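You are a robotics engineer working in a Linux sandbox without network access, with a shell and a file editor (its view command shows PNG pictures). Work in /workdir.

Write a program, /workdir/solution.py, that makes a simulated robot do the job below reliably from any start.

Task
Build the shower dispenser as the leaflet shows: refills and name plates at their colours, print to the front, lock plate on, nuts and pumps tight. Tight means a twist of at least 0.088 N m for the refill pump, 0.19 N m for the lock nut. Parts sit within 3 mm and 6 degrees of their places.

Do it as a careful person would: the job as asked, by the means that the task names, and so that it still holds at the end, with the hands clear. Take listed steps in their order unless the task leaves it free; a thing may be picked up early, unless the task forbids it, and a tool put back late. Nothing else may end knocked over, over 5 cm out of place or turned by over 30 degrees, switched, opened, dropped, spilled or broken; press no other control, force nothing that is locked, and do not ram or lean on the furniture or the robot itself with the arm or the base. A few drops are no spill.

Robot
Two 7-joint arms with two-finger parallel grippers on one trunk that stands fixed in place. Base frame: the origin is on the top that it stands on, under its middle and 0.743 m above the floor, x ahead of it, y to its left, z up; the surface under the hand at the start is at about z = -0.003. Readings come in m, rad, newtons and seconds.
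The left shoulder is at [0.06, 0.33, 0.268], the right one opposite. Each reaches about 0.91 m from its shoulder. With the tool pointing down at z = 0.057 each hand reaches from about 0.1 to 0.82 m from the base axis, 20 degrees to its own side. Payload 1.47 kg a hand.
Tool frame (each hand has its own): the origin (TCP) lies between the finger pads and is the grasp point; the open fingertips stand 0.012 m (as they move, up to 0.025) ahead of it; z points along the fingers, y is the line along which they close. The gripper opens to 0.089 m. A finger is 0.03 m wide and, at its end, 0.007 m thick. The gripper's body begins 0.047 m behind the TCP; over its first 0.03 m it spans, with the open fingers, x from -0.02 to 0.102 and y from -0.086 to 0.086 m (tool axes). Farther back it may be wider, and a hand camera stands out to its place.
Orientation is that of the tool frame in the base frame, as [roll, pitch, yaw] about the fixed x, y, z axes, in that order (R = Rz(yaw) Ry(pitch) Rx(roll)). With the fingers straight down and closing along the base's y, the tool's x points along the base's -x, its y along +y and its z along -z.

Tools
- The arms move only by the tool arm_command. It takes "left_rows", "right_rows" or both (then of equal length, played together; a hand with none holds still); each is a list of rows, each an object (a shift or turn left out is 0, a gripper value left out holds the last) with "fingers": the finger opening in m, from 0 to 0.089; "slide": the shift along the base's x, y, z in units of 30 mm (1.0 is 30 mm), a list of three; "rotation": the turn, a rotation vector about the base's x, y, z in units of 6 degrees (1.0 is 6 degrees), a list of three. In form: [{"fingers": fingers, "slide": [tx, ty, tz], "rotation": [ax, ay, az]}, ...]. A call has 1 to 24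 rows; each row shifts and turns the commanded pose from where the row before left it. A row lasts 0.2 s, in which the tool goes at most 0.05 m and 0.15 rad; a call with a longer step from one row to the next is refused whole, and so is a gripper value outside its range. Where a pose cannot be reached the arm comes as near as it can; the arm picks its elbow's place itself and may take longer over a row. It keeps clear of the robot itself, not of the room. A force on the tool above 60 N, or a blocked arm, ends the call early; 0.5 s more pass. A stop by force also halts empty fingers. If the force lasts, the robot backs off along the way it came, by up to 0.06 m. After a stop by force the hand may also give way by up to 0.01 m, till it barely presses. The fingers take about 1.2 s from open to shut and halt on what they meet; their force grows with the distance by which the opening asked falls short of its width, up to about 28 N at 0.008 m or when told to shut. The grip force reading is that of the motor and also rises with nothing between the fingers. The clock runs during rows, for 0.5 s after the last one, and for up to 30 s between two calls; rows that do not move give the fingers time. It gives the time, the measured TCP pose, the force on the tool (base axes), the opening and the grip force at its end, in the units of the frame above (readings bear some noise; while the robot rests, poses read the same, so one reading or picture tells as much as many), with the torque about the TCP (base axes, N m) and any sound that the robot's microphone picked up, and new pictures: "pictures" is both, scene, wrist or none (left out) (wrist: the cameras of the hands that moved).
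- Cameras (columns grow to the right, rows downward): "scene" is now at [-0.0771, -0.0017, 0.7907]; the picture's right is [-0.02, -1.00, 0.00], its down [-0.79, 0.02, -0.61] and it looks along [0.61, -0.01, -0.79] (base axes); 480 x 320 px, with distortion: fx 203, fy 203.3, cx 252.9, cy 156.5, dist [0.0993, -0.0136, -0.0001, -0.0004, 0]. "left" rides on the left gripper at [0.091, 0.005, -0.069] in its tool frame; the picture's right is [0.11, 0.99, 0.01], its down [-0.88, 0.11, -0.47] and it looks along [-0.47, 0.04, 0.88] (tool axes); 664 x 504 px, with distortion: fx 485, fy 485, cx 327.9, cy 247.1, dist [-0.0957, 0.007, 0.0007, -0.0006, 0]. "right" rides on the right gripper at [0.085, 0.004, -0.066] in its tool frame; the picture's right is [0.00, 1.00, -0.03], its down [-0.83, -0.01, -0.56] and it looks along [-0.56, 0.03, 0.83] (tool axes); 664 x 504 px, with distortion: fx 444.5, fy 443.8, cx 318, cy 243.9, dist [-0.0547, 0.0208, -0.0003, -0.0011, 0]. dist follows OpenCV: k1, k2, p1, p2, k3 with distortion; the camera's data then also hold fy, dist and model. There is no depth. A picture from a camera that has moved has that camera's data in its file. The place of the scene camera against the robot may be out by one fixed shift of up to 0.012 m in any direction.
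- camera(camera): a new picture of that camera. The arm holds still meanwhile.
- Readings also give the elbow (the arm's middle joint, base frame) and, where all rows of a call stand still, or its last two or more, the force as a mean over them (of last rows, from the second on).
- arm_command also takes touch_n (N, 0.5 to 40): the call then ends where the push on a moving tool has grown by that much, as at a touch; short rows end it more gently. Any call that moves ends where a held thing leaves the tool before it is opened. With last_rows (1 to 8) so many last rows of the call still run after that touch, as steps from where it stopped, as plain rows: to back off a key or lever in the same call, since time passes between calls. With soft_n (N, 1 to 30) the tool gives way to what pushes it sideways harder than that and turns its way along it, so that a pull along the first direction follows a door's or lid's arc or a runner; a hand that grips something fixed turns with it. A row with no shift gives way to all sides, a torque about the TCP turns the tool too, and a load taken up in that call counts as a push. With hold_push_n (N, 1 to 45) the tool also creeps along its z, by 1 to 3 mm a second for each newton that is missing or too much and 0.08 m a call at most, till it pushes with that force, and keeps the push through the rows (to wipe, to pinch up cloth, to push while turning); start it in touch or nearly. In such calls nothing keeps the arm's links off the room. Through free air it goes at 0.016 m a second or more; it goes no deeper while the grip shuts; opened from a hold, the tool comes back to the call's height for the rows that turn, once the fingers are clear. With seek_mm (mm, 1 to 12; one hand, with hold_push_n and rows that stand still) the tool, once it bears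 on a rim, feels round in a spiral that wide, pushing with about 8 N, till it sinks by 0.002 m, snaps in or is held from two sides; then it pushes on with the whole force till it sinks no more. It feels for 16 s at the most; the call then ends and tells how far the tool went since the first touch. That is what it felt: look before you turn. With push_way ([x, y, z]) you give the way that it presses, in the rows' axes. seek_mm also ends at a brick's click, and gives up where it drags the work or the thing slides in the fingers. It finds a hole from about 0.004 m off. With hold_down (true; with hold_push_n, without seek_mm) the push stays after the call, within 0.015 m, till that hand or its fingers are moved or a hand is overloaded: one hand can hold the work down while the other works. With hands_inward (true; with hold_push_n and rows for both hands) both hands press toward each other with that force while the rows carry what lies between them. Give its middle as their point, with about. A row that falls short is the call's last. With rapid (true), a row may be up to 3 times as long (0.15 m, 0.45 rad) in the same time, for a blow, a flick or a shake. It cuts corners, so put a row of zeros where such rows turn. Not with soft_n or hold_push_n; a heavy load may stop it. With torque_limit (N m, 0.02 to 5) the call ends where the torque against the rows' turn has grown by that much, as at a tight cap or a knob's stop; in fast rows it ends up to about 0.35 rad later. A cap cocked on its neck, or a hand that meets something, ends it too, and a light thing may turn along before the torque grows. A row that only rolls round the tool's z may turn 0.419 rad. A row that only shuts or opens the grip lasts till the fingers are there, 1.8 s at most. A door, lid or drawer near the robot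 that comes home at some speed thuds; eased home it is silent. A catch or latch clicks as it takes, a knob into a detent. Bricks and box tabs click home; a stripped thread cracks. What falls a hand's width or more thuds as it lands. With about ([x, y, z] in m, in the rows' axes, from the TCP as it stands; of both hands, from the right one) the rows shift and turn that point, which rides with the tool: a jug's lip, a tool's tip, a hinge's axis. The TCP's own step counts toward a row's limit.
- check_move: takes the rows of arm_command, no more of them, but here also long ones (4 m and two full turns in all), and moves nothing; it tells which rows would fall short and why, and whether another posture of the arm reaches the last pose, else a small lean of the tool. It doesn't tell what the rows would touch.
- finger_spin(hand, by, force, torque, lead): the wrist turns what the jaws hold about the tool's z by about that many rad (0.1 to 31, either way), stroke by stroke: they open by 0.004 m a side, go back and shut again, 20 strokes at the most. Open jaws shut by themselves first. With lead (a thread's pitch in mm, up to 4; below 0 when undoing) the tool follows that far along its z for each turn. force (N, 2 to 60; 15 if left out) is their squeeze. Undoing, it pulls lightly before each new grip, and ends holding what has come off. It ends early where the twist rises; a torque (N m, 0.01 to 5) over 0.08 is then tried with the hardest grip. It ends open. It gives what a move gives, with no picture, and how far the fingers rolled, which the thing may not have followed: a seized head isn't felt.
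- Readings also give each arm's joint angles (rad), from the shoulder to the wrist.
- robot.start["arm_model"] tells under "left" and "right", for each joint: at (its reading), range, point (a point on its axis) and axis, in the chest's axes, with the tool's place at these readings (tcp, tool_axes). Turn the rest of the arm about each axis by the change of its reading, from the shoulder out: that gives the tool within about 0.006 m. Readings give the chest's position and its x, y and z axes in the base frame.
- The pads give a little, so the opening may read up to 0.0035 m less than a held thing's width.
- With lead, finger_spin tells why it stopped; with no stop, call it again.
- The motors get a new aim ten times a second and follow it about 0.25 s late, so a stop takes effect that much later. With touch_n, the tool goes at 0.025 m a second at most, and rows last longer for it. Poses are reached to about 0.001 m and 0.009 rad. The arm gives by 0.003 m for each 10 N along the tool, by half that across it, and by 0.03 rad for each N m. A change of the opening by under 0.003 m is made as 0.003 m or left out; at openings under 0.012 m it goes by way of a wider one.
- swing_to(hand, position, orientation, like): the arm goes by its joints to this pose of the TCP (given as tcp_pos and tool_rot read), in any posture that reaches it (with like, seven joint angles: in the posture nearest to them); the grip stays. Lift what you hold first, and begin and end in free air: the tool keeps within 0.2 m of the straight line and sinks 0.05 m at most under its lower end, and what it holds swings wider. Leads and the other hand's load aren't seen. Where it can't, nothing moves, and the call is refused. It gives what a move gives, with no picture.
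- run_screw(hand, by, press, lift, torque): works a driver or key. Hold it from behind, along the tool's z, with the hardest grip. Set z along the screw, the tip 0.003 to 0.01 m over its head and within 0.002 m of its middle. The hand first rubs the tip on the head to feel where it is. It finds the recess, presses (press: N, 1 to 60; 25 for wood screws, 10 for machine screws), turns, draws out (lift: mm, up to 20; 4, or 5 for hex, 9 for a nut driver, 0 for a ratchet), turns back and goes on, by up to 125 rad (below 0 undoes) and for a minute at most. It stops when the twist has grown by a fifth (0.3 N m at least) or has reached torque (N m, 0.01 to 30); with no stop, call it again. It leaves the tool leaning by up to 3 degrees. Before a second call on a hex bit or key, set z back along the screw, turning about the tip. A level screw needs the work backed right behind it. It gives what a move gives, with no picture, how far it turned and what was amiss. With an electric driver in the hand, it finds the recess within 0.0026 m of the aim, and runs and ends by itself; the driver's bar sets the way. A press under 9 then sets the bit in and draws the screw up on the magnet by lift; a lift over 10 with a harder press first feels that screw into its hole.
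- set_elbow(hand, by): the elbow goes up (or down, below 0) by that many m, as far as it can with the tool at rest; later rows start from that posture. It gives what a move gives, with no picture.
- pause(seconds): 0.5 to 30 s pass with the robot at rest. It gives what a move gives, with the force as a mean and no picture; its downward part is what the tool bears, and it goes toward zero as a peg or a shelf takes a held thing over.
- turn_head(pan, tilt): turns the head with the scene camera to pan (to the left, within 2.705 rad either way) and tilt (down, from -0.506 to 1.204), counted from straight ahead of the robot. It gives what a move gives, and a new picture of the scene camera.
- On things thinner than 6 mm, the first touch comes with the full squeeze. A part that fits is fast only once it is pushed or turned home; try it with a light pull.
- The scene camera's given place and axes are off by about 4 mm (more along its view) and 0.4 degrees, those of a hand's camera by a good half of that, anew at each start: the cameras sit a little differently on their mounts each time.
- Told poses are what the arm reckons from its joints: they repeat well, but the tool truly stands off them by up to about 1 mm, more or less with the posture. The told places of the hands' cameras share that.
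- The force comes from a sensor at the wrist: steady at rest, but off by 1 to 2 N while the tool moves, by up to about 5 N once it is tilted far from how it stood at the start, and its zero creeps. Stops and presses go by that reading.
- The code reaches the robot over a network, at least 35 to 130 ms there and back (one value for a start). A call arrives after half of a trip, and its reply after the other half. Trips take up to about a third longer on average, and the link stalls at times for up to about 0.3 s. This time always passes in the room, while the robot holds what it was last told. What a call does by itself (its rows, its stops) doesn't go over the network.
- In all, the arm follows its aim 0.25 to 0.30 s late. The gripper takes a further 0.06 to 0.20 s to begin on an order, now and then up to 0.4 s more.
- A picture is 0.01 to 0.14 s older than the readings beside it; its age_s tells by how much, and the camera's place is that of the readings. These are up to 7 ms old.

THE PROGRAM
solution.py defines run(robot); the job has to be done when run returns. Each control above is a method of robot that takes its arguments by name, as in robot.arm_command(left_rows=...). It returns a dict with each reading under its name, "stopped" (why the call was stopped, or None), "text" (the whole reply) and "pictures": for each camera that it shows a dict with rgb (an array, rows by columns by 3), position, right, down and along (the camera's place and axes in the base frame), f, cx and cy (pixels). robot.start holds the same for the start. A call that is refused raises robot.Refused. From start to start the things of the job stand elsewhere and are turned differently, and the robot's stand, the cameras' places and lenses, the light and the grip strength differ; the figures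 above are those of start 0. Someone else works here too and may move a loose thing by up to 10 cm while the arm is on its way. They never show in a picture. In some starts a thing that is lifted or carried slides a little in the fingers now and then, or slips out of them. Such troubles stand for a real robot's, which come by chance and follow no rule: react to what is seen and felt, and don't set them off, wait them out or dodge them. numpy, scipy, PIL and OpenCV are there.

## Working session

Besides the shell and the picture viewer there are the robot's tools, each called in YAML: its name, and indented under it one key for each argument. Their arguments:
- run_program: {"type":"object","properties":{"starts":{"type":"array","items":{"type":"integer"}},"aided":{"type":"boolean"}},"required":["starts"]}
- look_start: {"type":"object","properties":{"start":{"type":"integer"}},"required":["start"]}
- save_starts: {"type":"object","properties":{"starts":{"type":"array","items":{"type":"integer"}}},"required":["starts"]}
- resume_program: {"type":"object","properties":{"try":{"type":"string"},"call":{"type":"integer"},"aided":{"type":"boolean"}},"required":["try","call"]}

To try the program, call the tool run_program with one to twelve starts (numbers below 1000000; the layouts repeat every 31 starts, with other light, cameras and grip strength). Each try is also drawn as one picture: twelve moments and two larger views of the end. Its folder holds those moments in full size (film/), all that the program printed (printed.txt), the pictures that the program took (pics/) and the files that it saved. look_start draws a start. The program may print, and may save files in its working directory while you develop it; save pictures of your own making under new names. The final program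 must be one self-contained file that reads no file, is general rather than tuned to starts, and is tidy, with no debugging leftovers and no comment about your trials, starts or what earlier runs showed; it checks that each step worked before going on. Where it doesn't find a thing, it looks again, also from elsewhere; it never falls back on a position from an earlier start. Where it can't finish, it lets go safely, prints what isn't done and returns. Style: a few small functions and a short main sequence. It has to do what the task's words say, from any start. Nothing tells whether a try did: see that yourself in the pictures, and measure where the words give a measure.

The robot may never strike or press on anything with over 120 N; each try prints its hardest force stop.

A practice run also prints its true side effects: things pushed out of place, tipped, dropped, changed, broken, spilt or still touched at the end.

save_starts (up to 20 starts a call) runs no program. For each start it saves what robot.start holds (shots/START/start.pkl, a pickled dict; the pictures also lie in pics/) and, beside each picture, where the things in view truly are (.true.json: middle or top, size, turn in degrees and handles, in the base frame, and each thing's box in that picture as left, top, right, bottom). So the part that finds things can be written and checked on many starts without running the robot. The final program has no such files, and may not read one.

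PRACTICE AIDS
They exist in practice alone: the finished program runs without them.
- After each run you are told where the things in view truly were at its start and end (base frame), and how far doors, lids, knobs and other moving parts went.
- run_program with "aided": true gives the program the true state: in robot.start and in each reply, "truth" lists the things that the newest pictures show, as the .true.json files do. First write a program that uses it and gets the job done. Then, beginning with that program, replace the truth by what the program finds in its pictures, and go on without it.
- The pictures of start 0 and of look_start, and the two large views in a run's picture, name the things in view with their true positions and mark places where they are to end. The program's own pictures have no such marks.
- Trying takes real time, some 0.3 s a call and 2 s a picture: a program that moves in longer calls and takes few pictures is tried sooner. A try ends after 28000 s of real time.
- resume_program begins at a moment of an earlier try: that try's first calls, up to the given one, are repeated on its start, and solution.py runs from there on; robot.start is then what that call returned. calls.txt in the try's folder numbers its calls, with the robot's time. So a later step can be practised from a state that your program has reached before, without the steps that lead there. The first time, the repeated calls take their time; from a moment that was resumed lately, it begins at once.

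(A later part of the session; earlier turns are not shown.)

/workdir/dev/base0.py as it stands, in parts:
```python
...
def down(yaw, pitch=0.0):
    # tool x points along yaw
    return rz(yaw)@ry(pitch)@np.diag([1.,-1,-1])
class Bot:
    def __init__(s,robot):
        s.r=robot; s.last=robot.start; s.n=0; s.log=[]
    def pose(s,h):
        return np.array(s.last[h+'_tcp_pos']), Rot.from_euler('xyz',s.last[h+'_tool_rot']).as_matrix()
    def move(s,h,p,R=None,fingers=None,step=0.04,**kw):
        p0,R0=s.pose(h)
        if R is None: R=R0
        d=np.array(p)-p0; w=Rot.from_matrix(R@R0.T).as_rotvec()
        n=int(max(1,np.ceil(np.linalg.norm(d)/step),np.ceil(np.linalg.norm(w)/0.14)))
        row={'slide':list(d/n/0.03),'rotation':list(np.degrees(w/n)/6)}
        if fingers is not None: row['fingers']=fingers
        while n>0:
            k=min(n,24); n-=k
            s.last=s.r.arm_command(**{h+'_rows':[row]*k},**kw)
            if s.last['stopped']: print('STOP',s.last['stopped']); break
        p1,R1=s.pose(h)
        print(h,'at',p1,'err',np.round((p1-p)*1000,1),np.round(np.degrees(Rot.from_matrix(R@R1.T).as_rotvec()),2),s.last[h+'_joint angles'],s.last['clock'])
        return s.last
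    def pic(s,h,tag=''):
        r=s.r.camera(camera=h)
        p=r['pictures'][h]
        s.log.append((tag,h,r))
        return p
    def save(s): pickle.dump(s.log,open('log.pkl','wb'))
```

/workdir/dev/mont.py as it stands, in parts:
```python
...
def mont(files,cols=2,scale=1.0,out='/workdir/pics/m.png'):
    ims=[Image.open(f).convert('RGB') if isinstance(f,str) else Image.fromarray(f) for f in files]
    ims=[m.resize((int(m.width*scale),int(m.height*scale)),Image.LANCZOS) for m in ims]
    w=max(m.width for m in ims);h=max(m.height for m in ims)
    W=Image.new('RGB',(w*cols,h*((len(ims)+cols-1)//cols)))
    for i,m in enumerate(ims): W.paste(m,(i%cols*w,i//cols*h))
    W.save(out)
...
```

View /workdir/pics/m2.png

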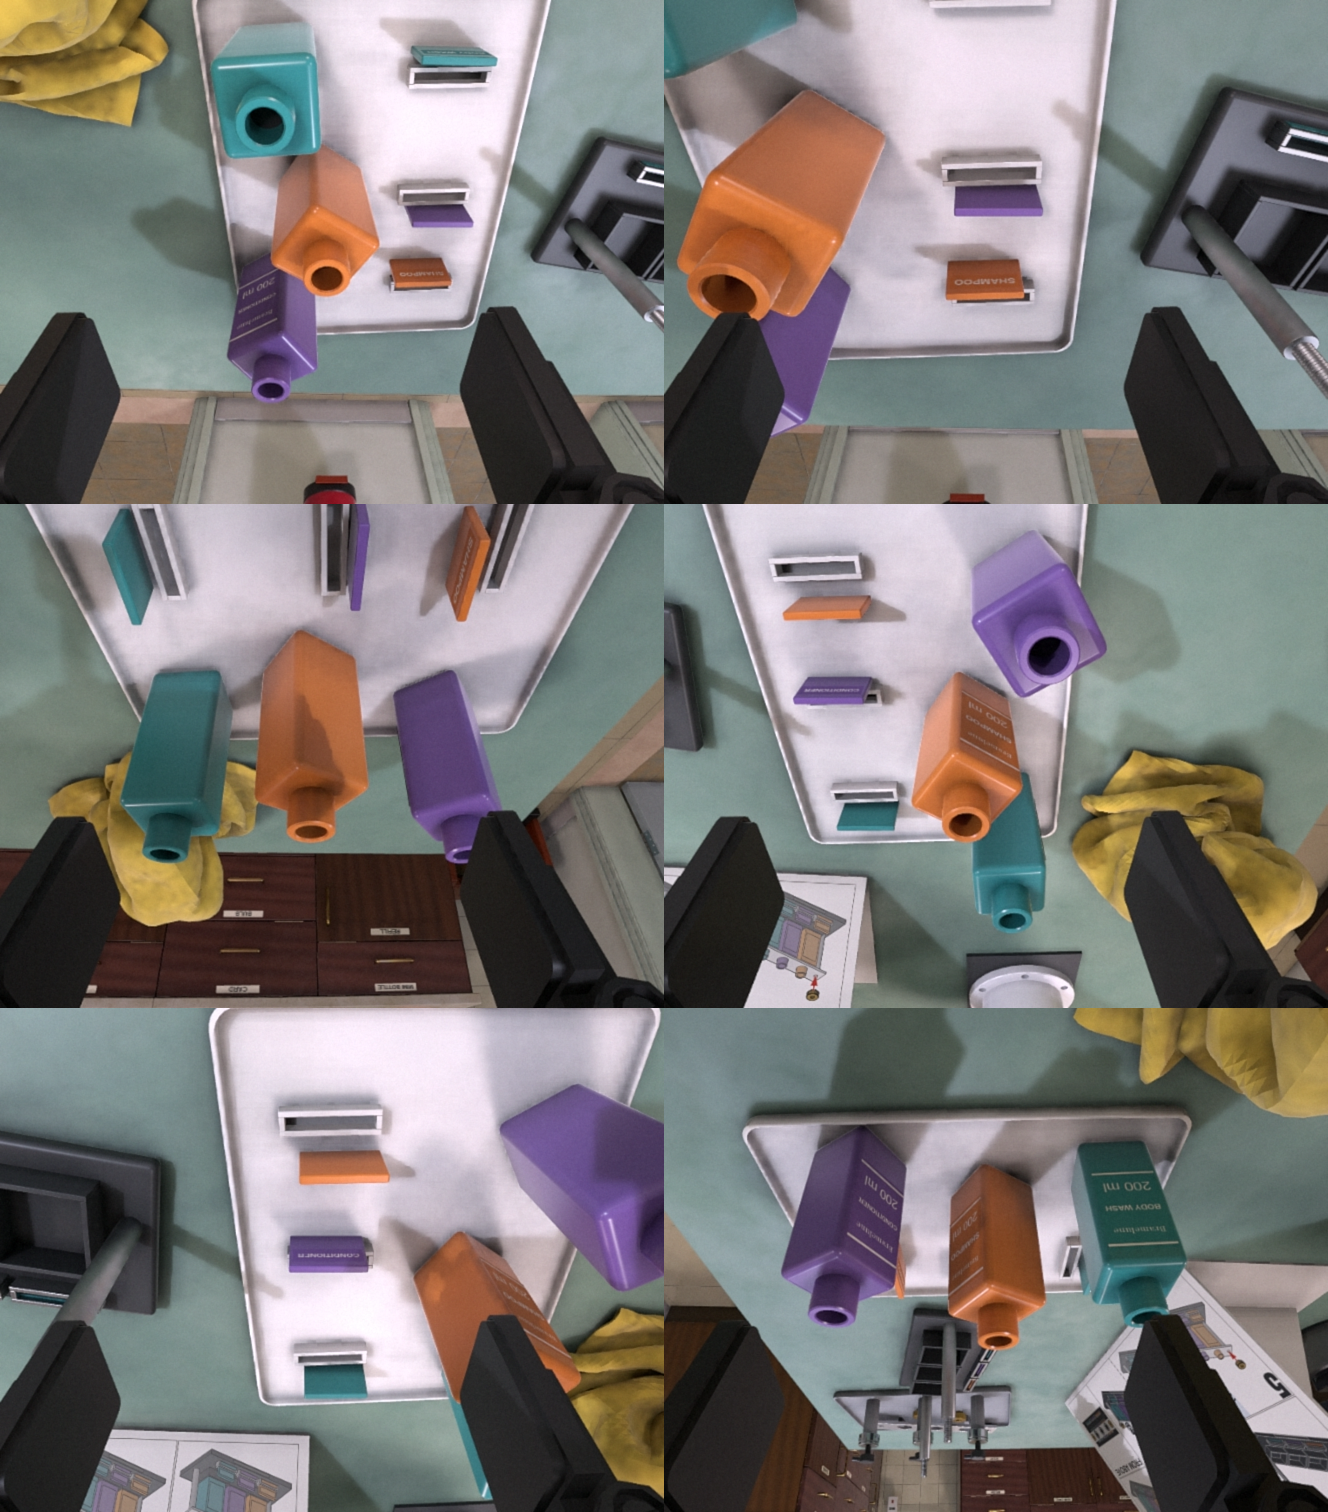

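View /workdir/pics/m.png

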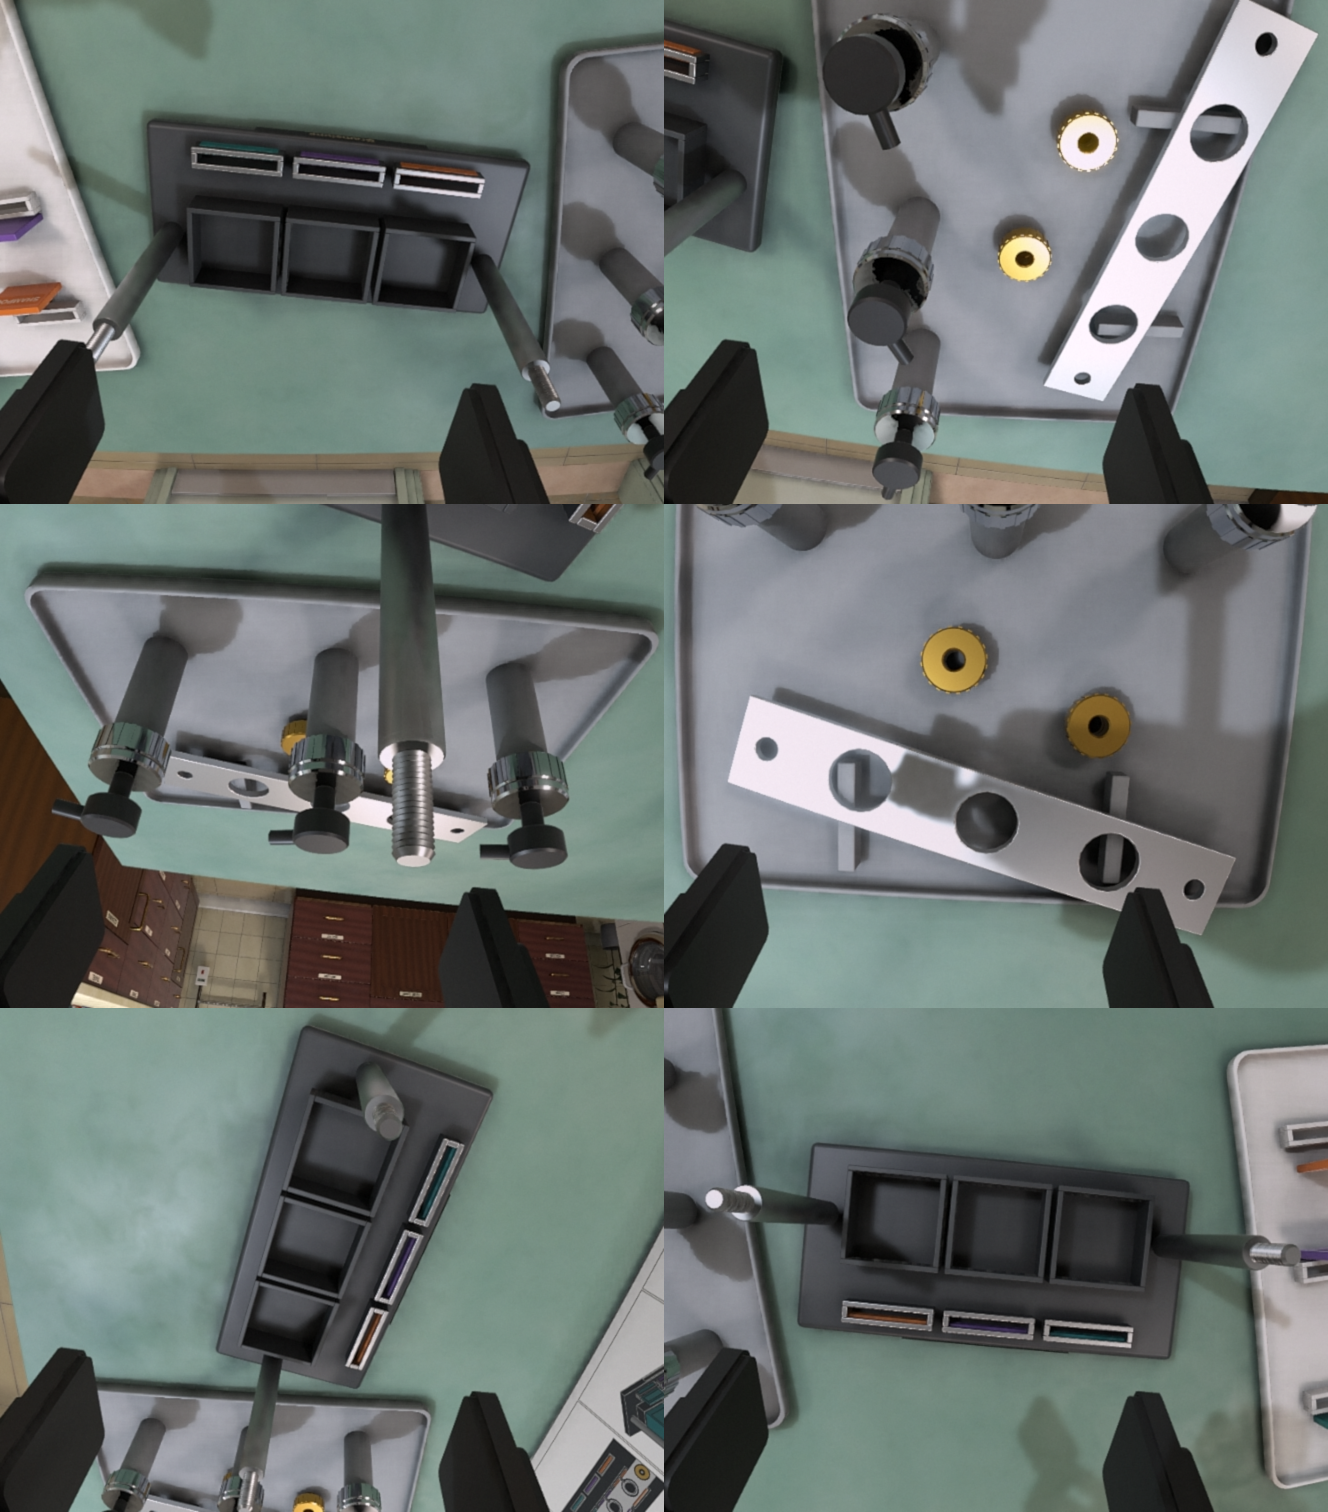

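```bash
cd /workdir; cat > dev/cam0.py <<'E'
import numpy as np, cv2, pickle
from scipy.spatial.transform import Rotation as Rot
def rz(a): return Rot.from_euler('z',a).as_matrix()
def axes(c): return np.array([c['right'],c['down'],c['along']])
def project(c,P):
    q=(np.asarray(P)-c['position'])@axes(c).T
    x,y=q[...,0]/q[...,2],q[...,1]/q[...,2]
    k1,k2,p1,p2,k3=c['dist']; r=x*x+y*y; g=1+r*(k1+r*(k2+r*k3))
    return np.stack([c['f']*(x*g+2*p1*x*y+p2*(r+2*x*x))+c['cx'],c['fy']*(y*g+p1*(r+2*y*y)+2*p2*x*y)+c['cy']],-1)
def ray(c,uv):
    K=np.array([[c['f'],0,c['cx']],[0,c['fy'],c['cy']],[0,0,1]])
    n=cv2.undistortPoints(np.array(uv,float).reshape(-1,1,2),K,np.array(c['dist'],float)).reshape(-1,2)
    d=np.c_[n,np.ones(len(n))]@axes(c); return d/np.linalg.norm(d,axis=1)[:,None]
def tri(obs):
    A=np.zeros((3,3));b=np.zeros(3)
    for c,uv in obs:
        d=ray(c,uv)[0];M=np.eye(3)-np.outer(d,d);A+=M;b+=M@c['position']
    p=np.linalg.solve(A,b); return p,[np.round(project(c,p)-uv,1) for c,uv in obs]
def ortho(c,o,ex,ey,xr,yr,res):
    xs=np.arange(xr[0],xr[1],res);ys=np.arange(yr[1],yr[0],-res)
    P=np.array(o)+xs[None,:,None]*np.array(ex)+ys[:,None,None]*np.array(ey)
    uv=project(c,P).astype(np.float32)
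    return cv2.remap(c['rgb'],uv[...,0],uv[...,1],cv2.INTER_CUBIC)
def grid(im,xr,yr,res,step=0.01,gamma=0.7):
    im=(255*(im/255.)**gamma).astype(np.uint8).copy()
    for x in np.arange(np.ceil(xr[0]/step)*step,xr[1],step):
        u=int(round((x-xr[0])/res)); cv2.putText(im,'%d'%round(x*1000),(u-8,10),0,0.33,(255,255,0))
        for y in np.arange(np.ceil(yr[0]/step)*step,yr[1],step):
            v=int(round((yr[1]-y)/res)); cv2.circle(im,(u,v),1,(255,0,0),-1)
    for y in np.arange(np.ceil(yr[0]/step)*step,yr[1],step):
        v=int(round((yr[1]-y)/res)); cv2.putText(im,'%d'%round(y*1000),(0,v+3),0,0.33,(255,255,0))
    return im
E
cat > /tmp/a.py <<'E'
import sys; sys.path.insert(0,'/workdir/dev')
from cam0 import *; from mont import mont
L=pickle.load(open('/workdir/runs/006_start0/log.pkl','rb'))
C=[r['pictures'][h] for t,h,r in L]
R=rz(np.radians(-102)); o=np.array([0.497,0.024,-0.003])
def loc(name,obs):
    p,e=tri([(C[i],np.array(uv)) for i,uv in obs]); print(name,np.round((p-o)@R*1000,1),e)
loc('slot corner teal outer back',[(6,(191,163)),(10,(444,1137-1008)),(11,(1134-664,1326-1008))])
loc('slot corner orange outer back',[(6,(482,199)),(10,(345,1364-1008)),(11,(842-664,1301-1008))])
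loc('pocket corner orange back',[(6,(455,310)),(10,(240,1345-1008)),(11,(846-664,1168-1008))])
loc('pocket corner teal back',[(6,(190,288)),(10,(310,1096-1008)),(11,(1155-664,1194-1008))])
loc('stud top orange',[(6,(552,406)),(8,(413,859-504)),(11,(714-664,1199-1008))])
loc('stud top teal',[(10,(389,1128-1008)),(11,(1292-664,1255-1008))])
ims=[]
xr=(-0.125,0.125);yr=(-0.065,0.065)
for i,z in((11,0.01),(11,0.022),(6,0.03)):
    ims.append(grid(ortho(C[i],o+[0,0,z],R[:,0],R[:,1],xr,yr,0.00025),xr,yr,0.00025))
mont(ims,1)
E
python3 /tmp/a.py
```

```text
slot corner teal outer back [ 80.6 -34.6  21.9] [array([-5.1,  0.6]), array([-3.7, -0.5]), array([-4.4,  3.4])]
slot corner orange outer back [-79.  -35.3  24.1] [array([-6.3, -2.5]), array([-3.3,  1.7]), array([-3.9,  2.3])]
pocket corner orange back [-80.2  34.6  31.3] [array([-3.8, -2.1]), array([-3.8,  1.7]), array([-2.2,  2.9])]
pocket corner teal back [79.5 37.7 34.2] [array([-5.2, -0.5]), array([-5. ,  1.2]), array([-4. ,  3.1])]
stud top orange [-95.4  12.4 130.4] [array([-4.2,  0.6]), array([ 3.3, -4.9]), array([-7.7,  0.6])]
stud top teal [ 96.5  12.9 130.5] [array([-4.1, -0.6]), array([0.6, 3.6])]
```

View /workdir/pics/m.png

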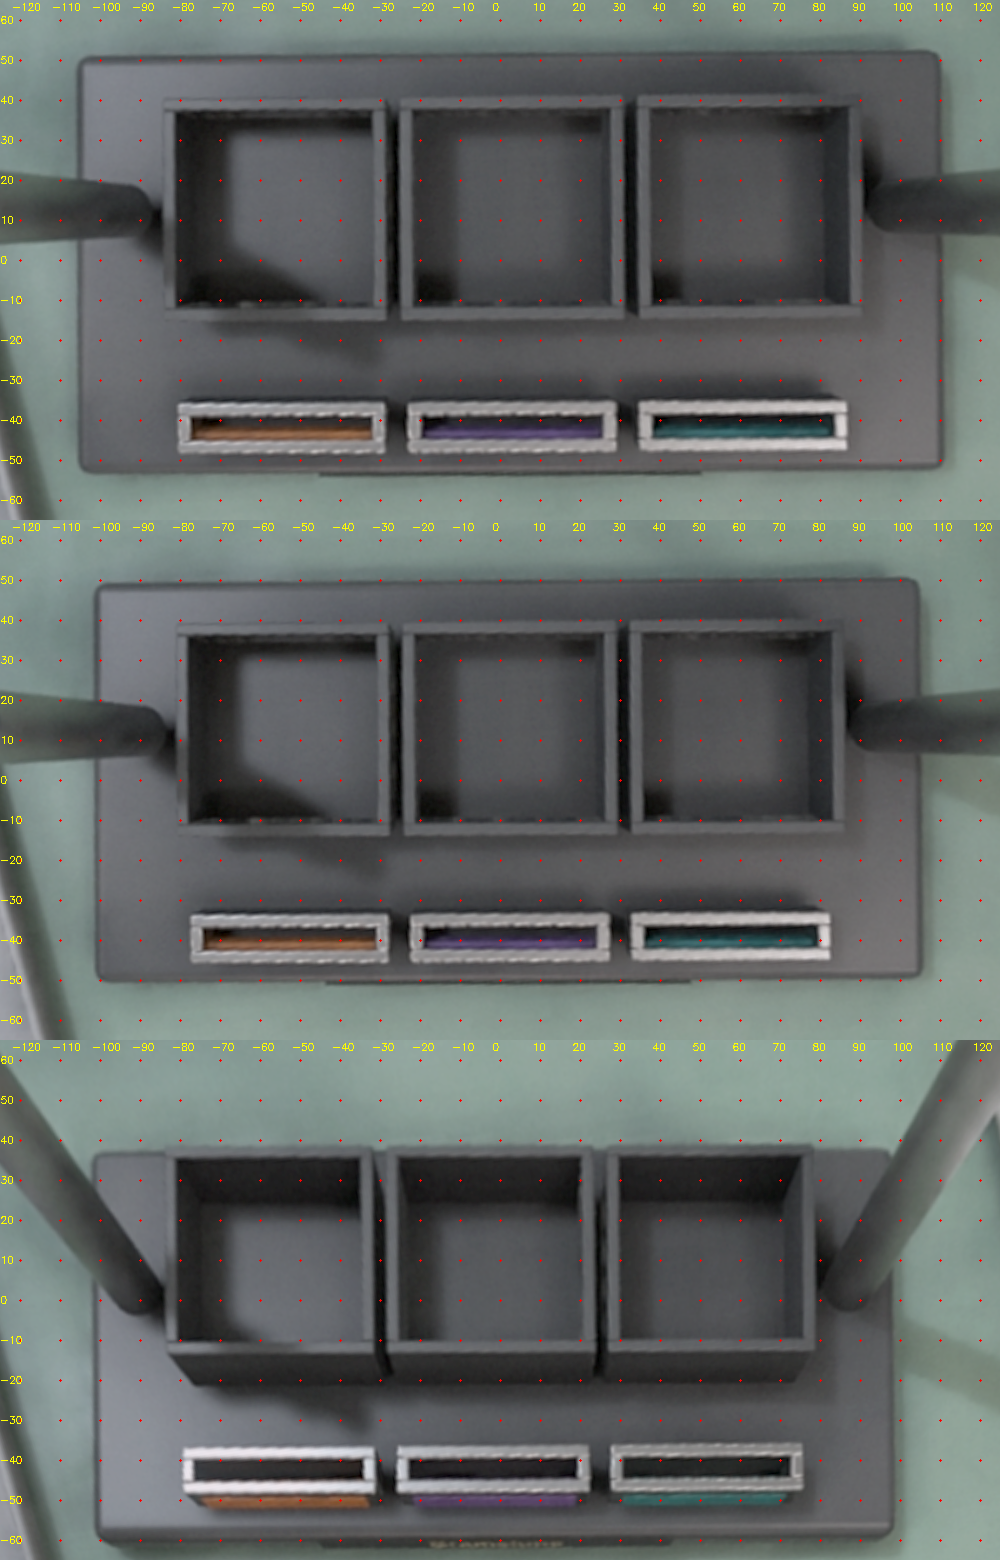

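```bash
cd /workdir; cat > dev/vis0.py <<'E'
import numpy as np, cv2, pickle
from collections import namedtuple
from scipy.spatial.transform import Rotation as Rot
UP=np.array([0.,0,1])
def frame(p=(0,0,0),turn=(0,0,0)):
    T=np.eye(4); T[:3,:3]=Rot.from_rotvec(turn).as_matrix(); T[:3,3]=p; return T
def apply(T,P): return np.asarray(P)@T[:3,:3].T+T[:3,3]
def unit(v): return v/np.maximum(np.linalg.norm(v,axis=-1,keepdims=True),1e-12)
inv=np.linalg.inv
Solid=namedtuple('Solid','x y hx hy z0 z1 r fillet hollow',defaults=(0,0,False))
def rod(x,y,r,z0,z1,fillet=0,hollow=False): return Solid(x,y,r,r,z0,z1,r,fillet,hollow)
def solid_distance(s,P):
    a=np.abs(P[...,0]-s.x)-(s.hx-s.r); b=np.abs(P[...,1]-s.y)-(s.hy-s.r)
    side=np.hypot(np.maximum(a,0),np.maximum(b,0))+np.minimum(np.maximum(a,b),0)-s.r
    end=np.maximum(s.z0-P[...,2],P[...,2]-s.z1)
    return np.hypot(np.maximum(side,0),np.maximum(end,0))+np.minimum(np.maximum(side,end),0)
def distance(shape,P): return np.min([solid_distance(s,P) for s in shape if not s.hollow],0)
def outline(shape,eye,counts=None,gap=3):
    """points, tangents, valid"""
    Ps,Ts,Vs=[],[],[]
    for s,s0 in zip(shape,counts or shape):
        core,out=[],[]
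        for q,(sx,sy) in enumerate(((1,1),(-1,1),(-1,-1),(1,-1))):
            c=np.array([sx*(s.hx-s.r),sy*(s.hy-s.r),0]); c0=np.array([s0.hx-s0.r,s0.hy-s0.r])
            n=int(np.ceil(s0.r*2.5/gap))
            for a in (q+(np.arange(n)+.5)/max(n,1))*np.pi/2:
                core.append(c); out.append([np.cos(a),np.sin(a),0])
            n=int(2*c0[q%2]/gap); a=(q+1)*np.pi/2
            for t in (np.arange(n)+.5)/max(n,1):
                d=c.copy(); d[q%2]*=1-2*t; core.append(d); out.append([np.cos(a),np.sin(a),0])
            n=int((s0.z1-s0.z0-2*s0.fillet)/gap)
            if n and not s.hollow:
                z=s.z0+s.fillet+(s.z1-s.z0-2*s.fillet)*(np.arange(n)+.5)/n
                P=c+[s.x,s.y,0]+z[:,None]*UP
                side=unit(np.cross(UP,P[0]-eye))
                if s0.r==0: Ps.append(P);Ts.append(np.tile(UP,(n,1)));Vs.append(np.ones(n,bool))
                elif s0.hx==s0.r and s0.hy==s0.r:
                    if q<2: Ps.append(P+side*s.r*(1-2*q));Ts.append(np.tile(UP,(n,1)));Vs.append(np.ones(n,bool))
                else:
                    side=side*np.sign(side@[sx,sy,0])
                    Ps.append(P+side*s.r);Ts.append(np.tile(UP,(n,1)));Vs.append(np.full(n,side[0]*sx>=0 and side[1]*sy>=0))
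        core=np.array(core)+[s.x,s.y,0];out=np.array(out);T=np.cross(UP,out)
        for z,up in ((s.z1,1),(s.z0,-1))[:2-s.hollow]:
            P=core+out*(s.r-s.fillet)+UP*(z-up*s.fillet)
            n=unit(np.cross(T,P-eye)); n*=np.sign(np.sum(n*(out+up*UP),1))[:,None]
            Ps.append(P+n*s.fillet);Ts.append(T);Vs.append((s0.fillet==0)|((n[:,2]*up>=0)&(np.sum(n*out,1)>=0)))
    return np.vstack(Ps),np.vstack(Ts),np.concatenate(Vs)
STEPS=np.geomspace(1.5,160,30)
def visible(shape,P,eye):
    R=P[:,None]+unit(eye-P)[:,None]*STEPS[:,None]
    return distance(shape,R.astype(np.float32)).min(1)>-0.2
class View:
    def __init__(s,c,hand):
        s.c=c;s.hand=hand;s.rgb=c['rgb']
        s.told=np.eye(4);s.told[:3,:3]=Rot.from_matrix(np.array([c['right'],c['down'],c['along']]).T).as_matrix();s.told[:3,3]=c['position']
        s.tone=cv2.GaussianBlur(c['rgb'].astype(np.float32),(0,0),0.7)
    def pix(s,q):
        c=s.c; z=np.maximum(q[...,2],1e-3)
        x,y=np.clip(q[...,0]/z,-1.3,1.3),np.clip(q[...,1]/z,-1.3,1.3)
        k1,k2,p1,p2,k3=c['dist']; r=x*x+y*y; g=1+r*(k1+r*(k2+r*k3))
        return np.stack([c['f']*(x*g+2*p1*x*y+p2*(r+2*x*x))+c['cx'],c['fy']*(y*g+p1*(r+2*y*y)+2*p2*x*y)+c['cy']],-1)
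def sample(img,uv):
    uv=uv.astype(np.float32); return cv2.remap(img,uv[...,0],uv[...,1],cv2.INTER_LINEAR,borderMode=cv2.BORDER_REPLICATE)
def find_edges(v,uv,n,reach):
    d=np.arange(-reach-1.5,reach+1.51,0.5); t=n[:,::-1]*[1,-1]
    prof=sum(sample(v.tone,(uv+k*t)[:,None]+n[:,None]*d[:,None]) for k in (-1.5,0,1.5))/3
    g=np.linalg.norm(prof[:,2:]-prof[:,:-2],axis=2); d=d[1:-1]
    peak=(g[:,1:-1]>=g[:,2:])&(g[:,1:-1]>g[:,:-2])
    sc=peak*np.sqrt(g[:,1:-1])*np.exp(-0.5*(d[1:-1]/(0.7*reach))**2)
    i=sc.argmax(1)+1;k=np.arange(len(i))
    a,b,c=g[k,i-1],g[k,i],g[k,i+1]
    off=d[i]+0.25*(c-a)/np.maximum(2*b-a-c,1e-6)
    w=(sc.max(1)>0)*np.clip((b-2)/8,0,1)
    return uv+n*np.where(w>0,off,0)[:,None],w
def fit(build,x0,sig,views,reaches=(8,6,4,3,2,2),show=None):
    """build(x)->(list of (shape,pose4x4 incl scale), fixes dict)"""
    x=np.array(x0,float);sig=np.array(sig,float)
    things0,_=build(x)
    def proj(x,keep=None):
        things,fix=build(x); out=[];K=[]
        for vi,v in enumerate(views):
            UV=[];N=[];KK=[]
            for (shape,T),(s0,_) in zip(things,things0):
                M=inv(v.told@fix[v.hand])@(T(v) if callable(T) else T); eye=inv(M)[:3,3]
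                P,Tn,ok=outline(shape,eye,s0)
                uv=v.pix(apply(M,P)); UV.append(uv)
                if keep is None:
                    t=v.pix(apply(M,P+Tn*.1))-uv; N.append(unit(t)[:,::-1]*[1,-1])
                    ok=ok&(uv>6).all(1)&(uv<np.array(v.rgb.shape[1::-1])-7).all(1)
                    ok[ok]=visible(shape,P[ok],eye); KK.append(ok)
            if keep is None:
                k=np.concatenate(KK); out.append((np.vstack(UV)[k],np.vstack(N)[k],k))
            else: out.append(np.vstack(UV)[keep[vi]])
        return out
    for reach in reaches:
        o=proj(x);keep=[k for _,_,k in o]
        e=[find_edges(v,uv,n,reach) if len(uv) else (uv,np.zeros(0)) for v,(uv,n,k) in zip(views,o)]
        tgt=np.vstack([a for a,w in e]);w=np.concatenate([w for a,w in e]);n=np.vstack([n for _,n,_ in o])
        res=lambda x:np.sum((np.vstack(proj(x,keep))-tgt)*n,1)
        r=res(x);J=np.array([(res(x+np.eye(len(x))[i]*sig[i]*1e-4)-r)/1e-4 for i in range(len(x))]).T
        J[np.abs(J)>1e3]=0
        dx=np.zeros(len(x))
        for it in range(6):
            W=w/(1+((r+J@dx)/(reach/4))**2)**2
            H=J.T@(J*W[:,None])+np.eye(len(x))
            dx=-np.linalg.solve(H,J.T@(W*r)+(x-x0)/sig)
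        x=x+dx*sig
    rr=r+J@dx
    print('inliers',np.mean((np.abs(rr)<1)*w).round(2),'med',np.median(np.abs(rr[w>0.5])).round(2))
    ims=[]
    for v,(uv,n,k) in zip(views,proj(x)):
        if not len(uv): continue
        lo=np.maximum(uv.min(0)-15,0).astype(int);hi=(uv.max(0)+15).astype(int)
        im=v.rgb[lo[1]:hi[1],lo[0]:hi[0]];z=min((show or 700)/im.shape[1],(show or 700)*.75/im.shape[0])
        im=cv2.resize((255*(im/255)**0.75).astype(np.uint8),None,fx=z,fy=z,interpolation=cv2.INTER_CUBIC)
        for p in (uv-lo+.5)*z-.5: cv2.circle(im,tuple(np.round(p*16).astype(int)),14,(255,0,0),-1,cv2.LINE_AA,4)
        ims.append(im)
    return x,np.sqrt(np.diag(inv(H)))*sig,ims
def fitd(build,par,views,**kw):
    names=list(par);x0=np.array([par[k][0] for k in names],float);sig=[par[k][1] for k in names]
    from types import SimpleNamespace as NS
    x,sd,ims=fit(lambda x:build(NS(**dict(zip(names,x)))),x0,sig,views,**kw)
    print(', '.join(f'{k}={a:.2f}({b:.2f})' for k,a,b in zip(names,x,sd)))
    return {k:(a,par[k][1]) for k,a in zip(names,x)},ims
def place(x,y,z,yaw,s=1): return frame(np.array([x,y,z])/1000,[0,0,np.radians(yaw)])@np.diag([s/1000]*3+[1])
E
cat > /tmp/a.py <<'E'
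import sys; sys.path.insert(0,'/workdir/dev')
from vis0 import *; from mont import mont
L=pickle.load(open('/workdir/runs/006_start0/log.pkl','rb'))
V=[View(r['pictures'][h],h) for t,h,r in L]
L=pickle.load(open('/workdir/runs/005_start0/log.pkl','rb'))
V2=[View(r['pictures'][h],h) for t,h,r in L]
def build(p):
    sh=[Solid(0,p.by,p.bx,p.bw,0,p.bh,2,2)]
    for k in (-1,0,1):
        sh+=[Solid(k*p.pitch,0,p.po,p.po,p.bh,p.ph),Solid(k*p.pitch,0,p.pi,p.pi,p.bh,p.ph,hollow=True),
             Solid(k*p.pitch,p.sy,p.sox,p.soy,p.bh,p.sh),Solid(k*p.pitch,p.sy,p.six,p.siy,p.bh,p.sh,hollow=True)]
    for k in (-1,1): sh+=[rod(k*p.post,0,p.pr,p.bh,p.shoulder),rod(k*p.post,0,p.sr,p.shoulder,p.top,0.8)]
    return [(sh,place(p.x,p.y,p.z,p.yaw))],{'left':frame(np.array([p.cx,p.cy,p.cz])/1000,np.radians([p.ca,p.cb,p.cc]))}
par=dict(x=(509.2,5),y=(21.4,5),z=(-3,1),yaw=(-102,2),cx=(-2.3,3),cy=(0.5,3),cz=(0,3),ca=(0,.3),cb=(0,.3),cc=(0,.3),
 by=(-12.5,2),bx=(108,2),bw=(52.5,2),bh=(8,2),pitch=(54.5,2),po=(25.8,2),pi=(23,2),ph=(31,3),sy=(-52,2),sox=(24.5,2),soy=(6,2),six=(21.7,2),siy=(3,2),sh=(22,3),post=(96,2),pr=(6.5,2),shoulder=(108,3),sr=(4,1),top=(133.5,2))
vs=[V[6],V[10],V[11],V2[0]]
few={k:(v if k in('x','y','z','yaw') or k[0]=='c' else (v[0],0.02)) for k,v in par.items()}
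r,ims=fitd(build,few,vs,reaches=(8,6,4))
r={k:(r[k][0],par[k][1]) for k in par}
r,ims=fitd(build,r,vs,reaches=(6,4,3,2))
r,ims=fitd(build,r,vs+[V[8],V2[1]],reaches=(10,6,4,3,2,2))
mont(ims,2)
E
time python3 /tmp/a.py
```

```text
inliers 0.66 med 0.58
x=508.62(0.03), y=21.73(0.03), z=1.00(0.14), yaw=-101.46(0.06), cx=-0.63(0.19), cy=3.22(0.11), cz=-3.67(0.13), ca=0.48(0.03), cb=-0.34(0.04), cc=-0.23(0.06), by=-12.52(0.02), bx=107.99(0.02), bw=52.49(0.02), bh=8.01(0.02), pitch=54.57(0.02), po=25.77(0.02), pi=23.00(0.02), ph=30.98(0.02), sy=-52.03(0.02), sox=24.50(0.02), soy=5.97(0.02), six=21.70(0.02), siy=3.00(0.02), sh=22.02(0.02), post=95.98(0.02), pr=6.53(0.02), shoulder=108.00(0.02), sr=3.99(0.02), top=133.50(0.02)
inliers 0.77 med 0.22
x=509.20(0.04), y=21.34(0.04), z=1.52(0.49), yaw=-101.34(0.07), cx=-1.01(0.24), cy=1.85(0.14), cz=-6.77(0.27), ca=0.26(0.03), cb=-0.33(0.05), cc=-0.35(0.06), by=-13.61(0.05), bx=109.00(0.13), bw=53.58(0.07), bh=9.59(0.51), pitch=55.98(0.06), po=26.25(0.04), pi=23.45(0.04), ph=28.33(0.47), sy=-53.07(0.06), sox=25.03(0.09), soy=6.05(0.03), six=22.20(0.20), siy=3.02(0.04), sh=20.70(0.48), post=97.09(0.11), pr=6.74(0.03), shoulder=107.88(0.50), sr=3.83(0.06), top=132.81(0.56)
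inliers 0.78 med 0.24
x=509.33(0.03), y=21.13(0.03), z=0.71(0.52), yaw=-101.54(0.02), cx=-0.82(0.09), cy=2.00(0.07), cz=-6.97(0.09), ca=0.34(0.01), cb=-0.39(0.02), cc=-0.16(0.02), by=-13.71(0.05), bx=110.87(0.08), bw=53.83(0.06), bh=8.62(0.56), pitch=56.08(0.04), po=26.28(0.03), pi=23.52(0.03), ph=28.64(0.51), sy=-53.22(0.04), sox=25.19(0.07), soy=6.00(0.03), six=22.21(0.11), siy=3.04(0.04), sh=20.76(0.51), post=97.46(0.06), pr=6.74(0.03), shoulder=108.48(0.52), sr=3.90(0.05), top=129.29(0.53)
real	0m14.157s
user	0m15.402s
sys	0m0.252s
```

View /workdir/pics/m.png

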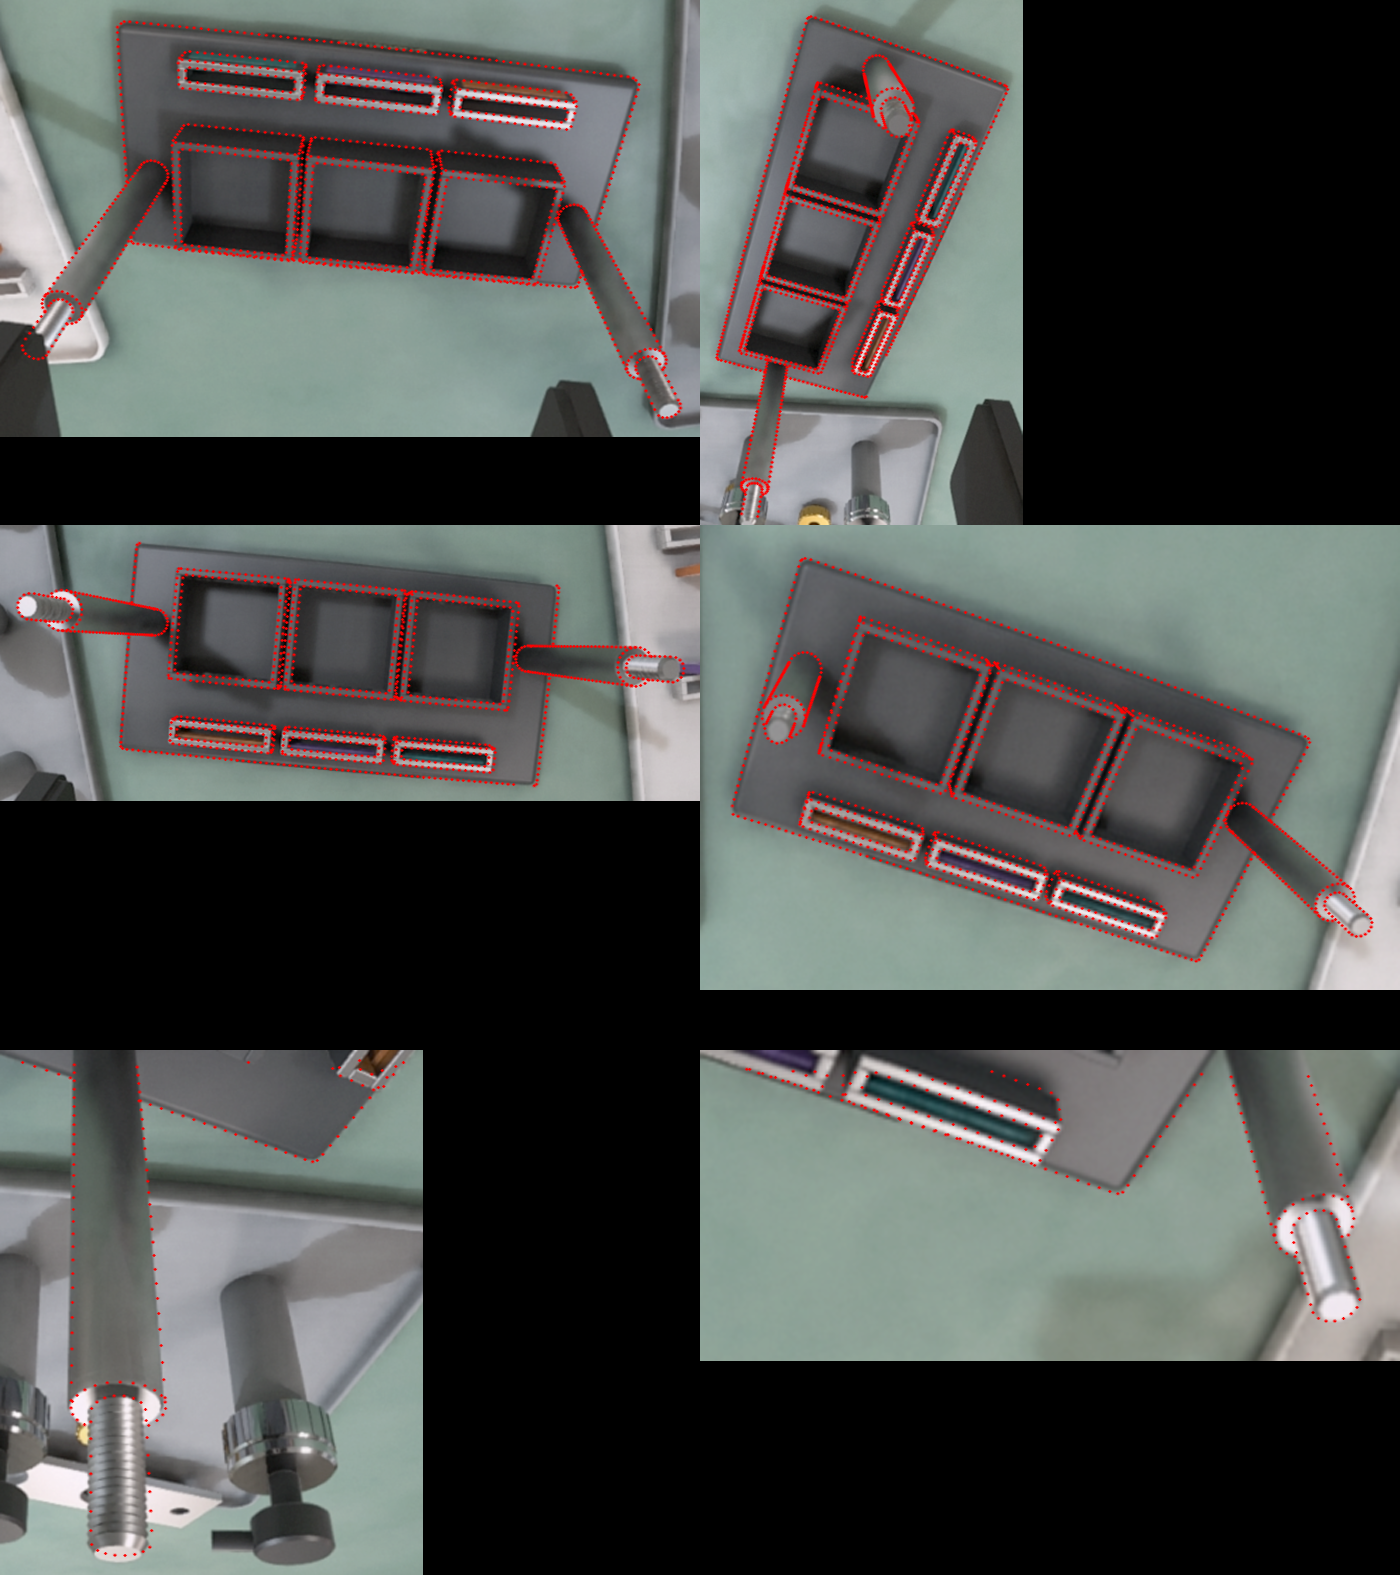

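```bash
cd /workdir; python3 - <<'E'
s=open('dev/base0.py').read()
s=s.replace("s.n=0; s.log=[]","s.n=0; s.log=[]; s.cmd={h:s.pose(h) for h in ('left','right')}")
s=s.replace("        p0,R0=s.pose(h)\n","        p0,R0=s.cmd[h]\n")
s=s.replace("        p1,R1=s.pose(h)\n","        p1,R1=s.pose(h); s.cmd[h]=(p1,R1) if s.last['stopped'] else (np.array(p),R)\n")
open('dev/base0.py','w').write(s)
E
cat dev/base0.py > solution.py; cat >> solution.py <<'E'
def run(robot):
    b=Bot(robot)
    mount={}
    for h in ('left','right'):
        p,R=b.pose(h); c=robot.start['pictures'][h]
        mount[h]=(R.T@(c['position']-p),R.T@c['along'])
    def look(h,t,dist,yaw,pitch=0,tag=''):
        R=down(np.radians(yaw),np.radians(pitch))
        o,a=mount[h]
        p=np.array(t)-R@(o+a*dist)
        b.move(h,p,R)
        for i in range(2):
            b.last=robot.pause(seconds=0.5); p1,R1=b.pose(h)
            print('     ',np.round((p1-p)*1000,1),np.round(np.degrees(Rot.from_matrix(R@R1.T).as_rotvec()),2))
        b.pic(h,b.last)
    S=[0.5,0.024,0.06]
    b.move('right',[0.42,-0.35,0.3])
    for yaw,pitch,d in ((170,0,0.25),(200,-20,0.25),(240,10,0.3),(270,-15,0.3),(310,15,0.28),(348,0,0.25),(348,-25,0.3),(390,0,0.28),(430,-10,0.28)):
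        look('left',S,d,yaw,pitch)
    b.move('left',[0.45,0.35,0.3])
    for yaw,pitch,d in ((170,0,0.25),(150,-20,0.25),(120,10,0.3),(90,-15,0.3),(40,15,0.28),(-12,0,0.25),(-12,-25,0.3),(-50,0,0.28),(-80,-10,0.28)):
        look('right',S,d,yaw,pitch)
    b.save()
E
```

```text
(no output)
```

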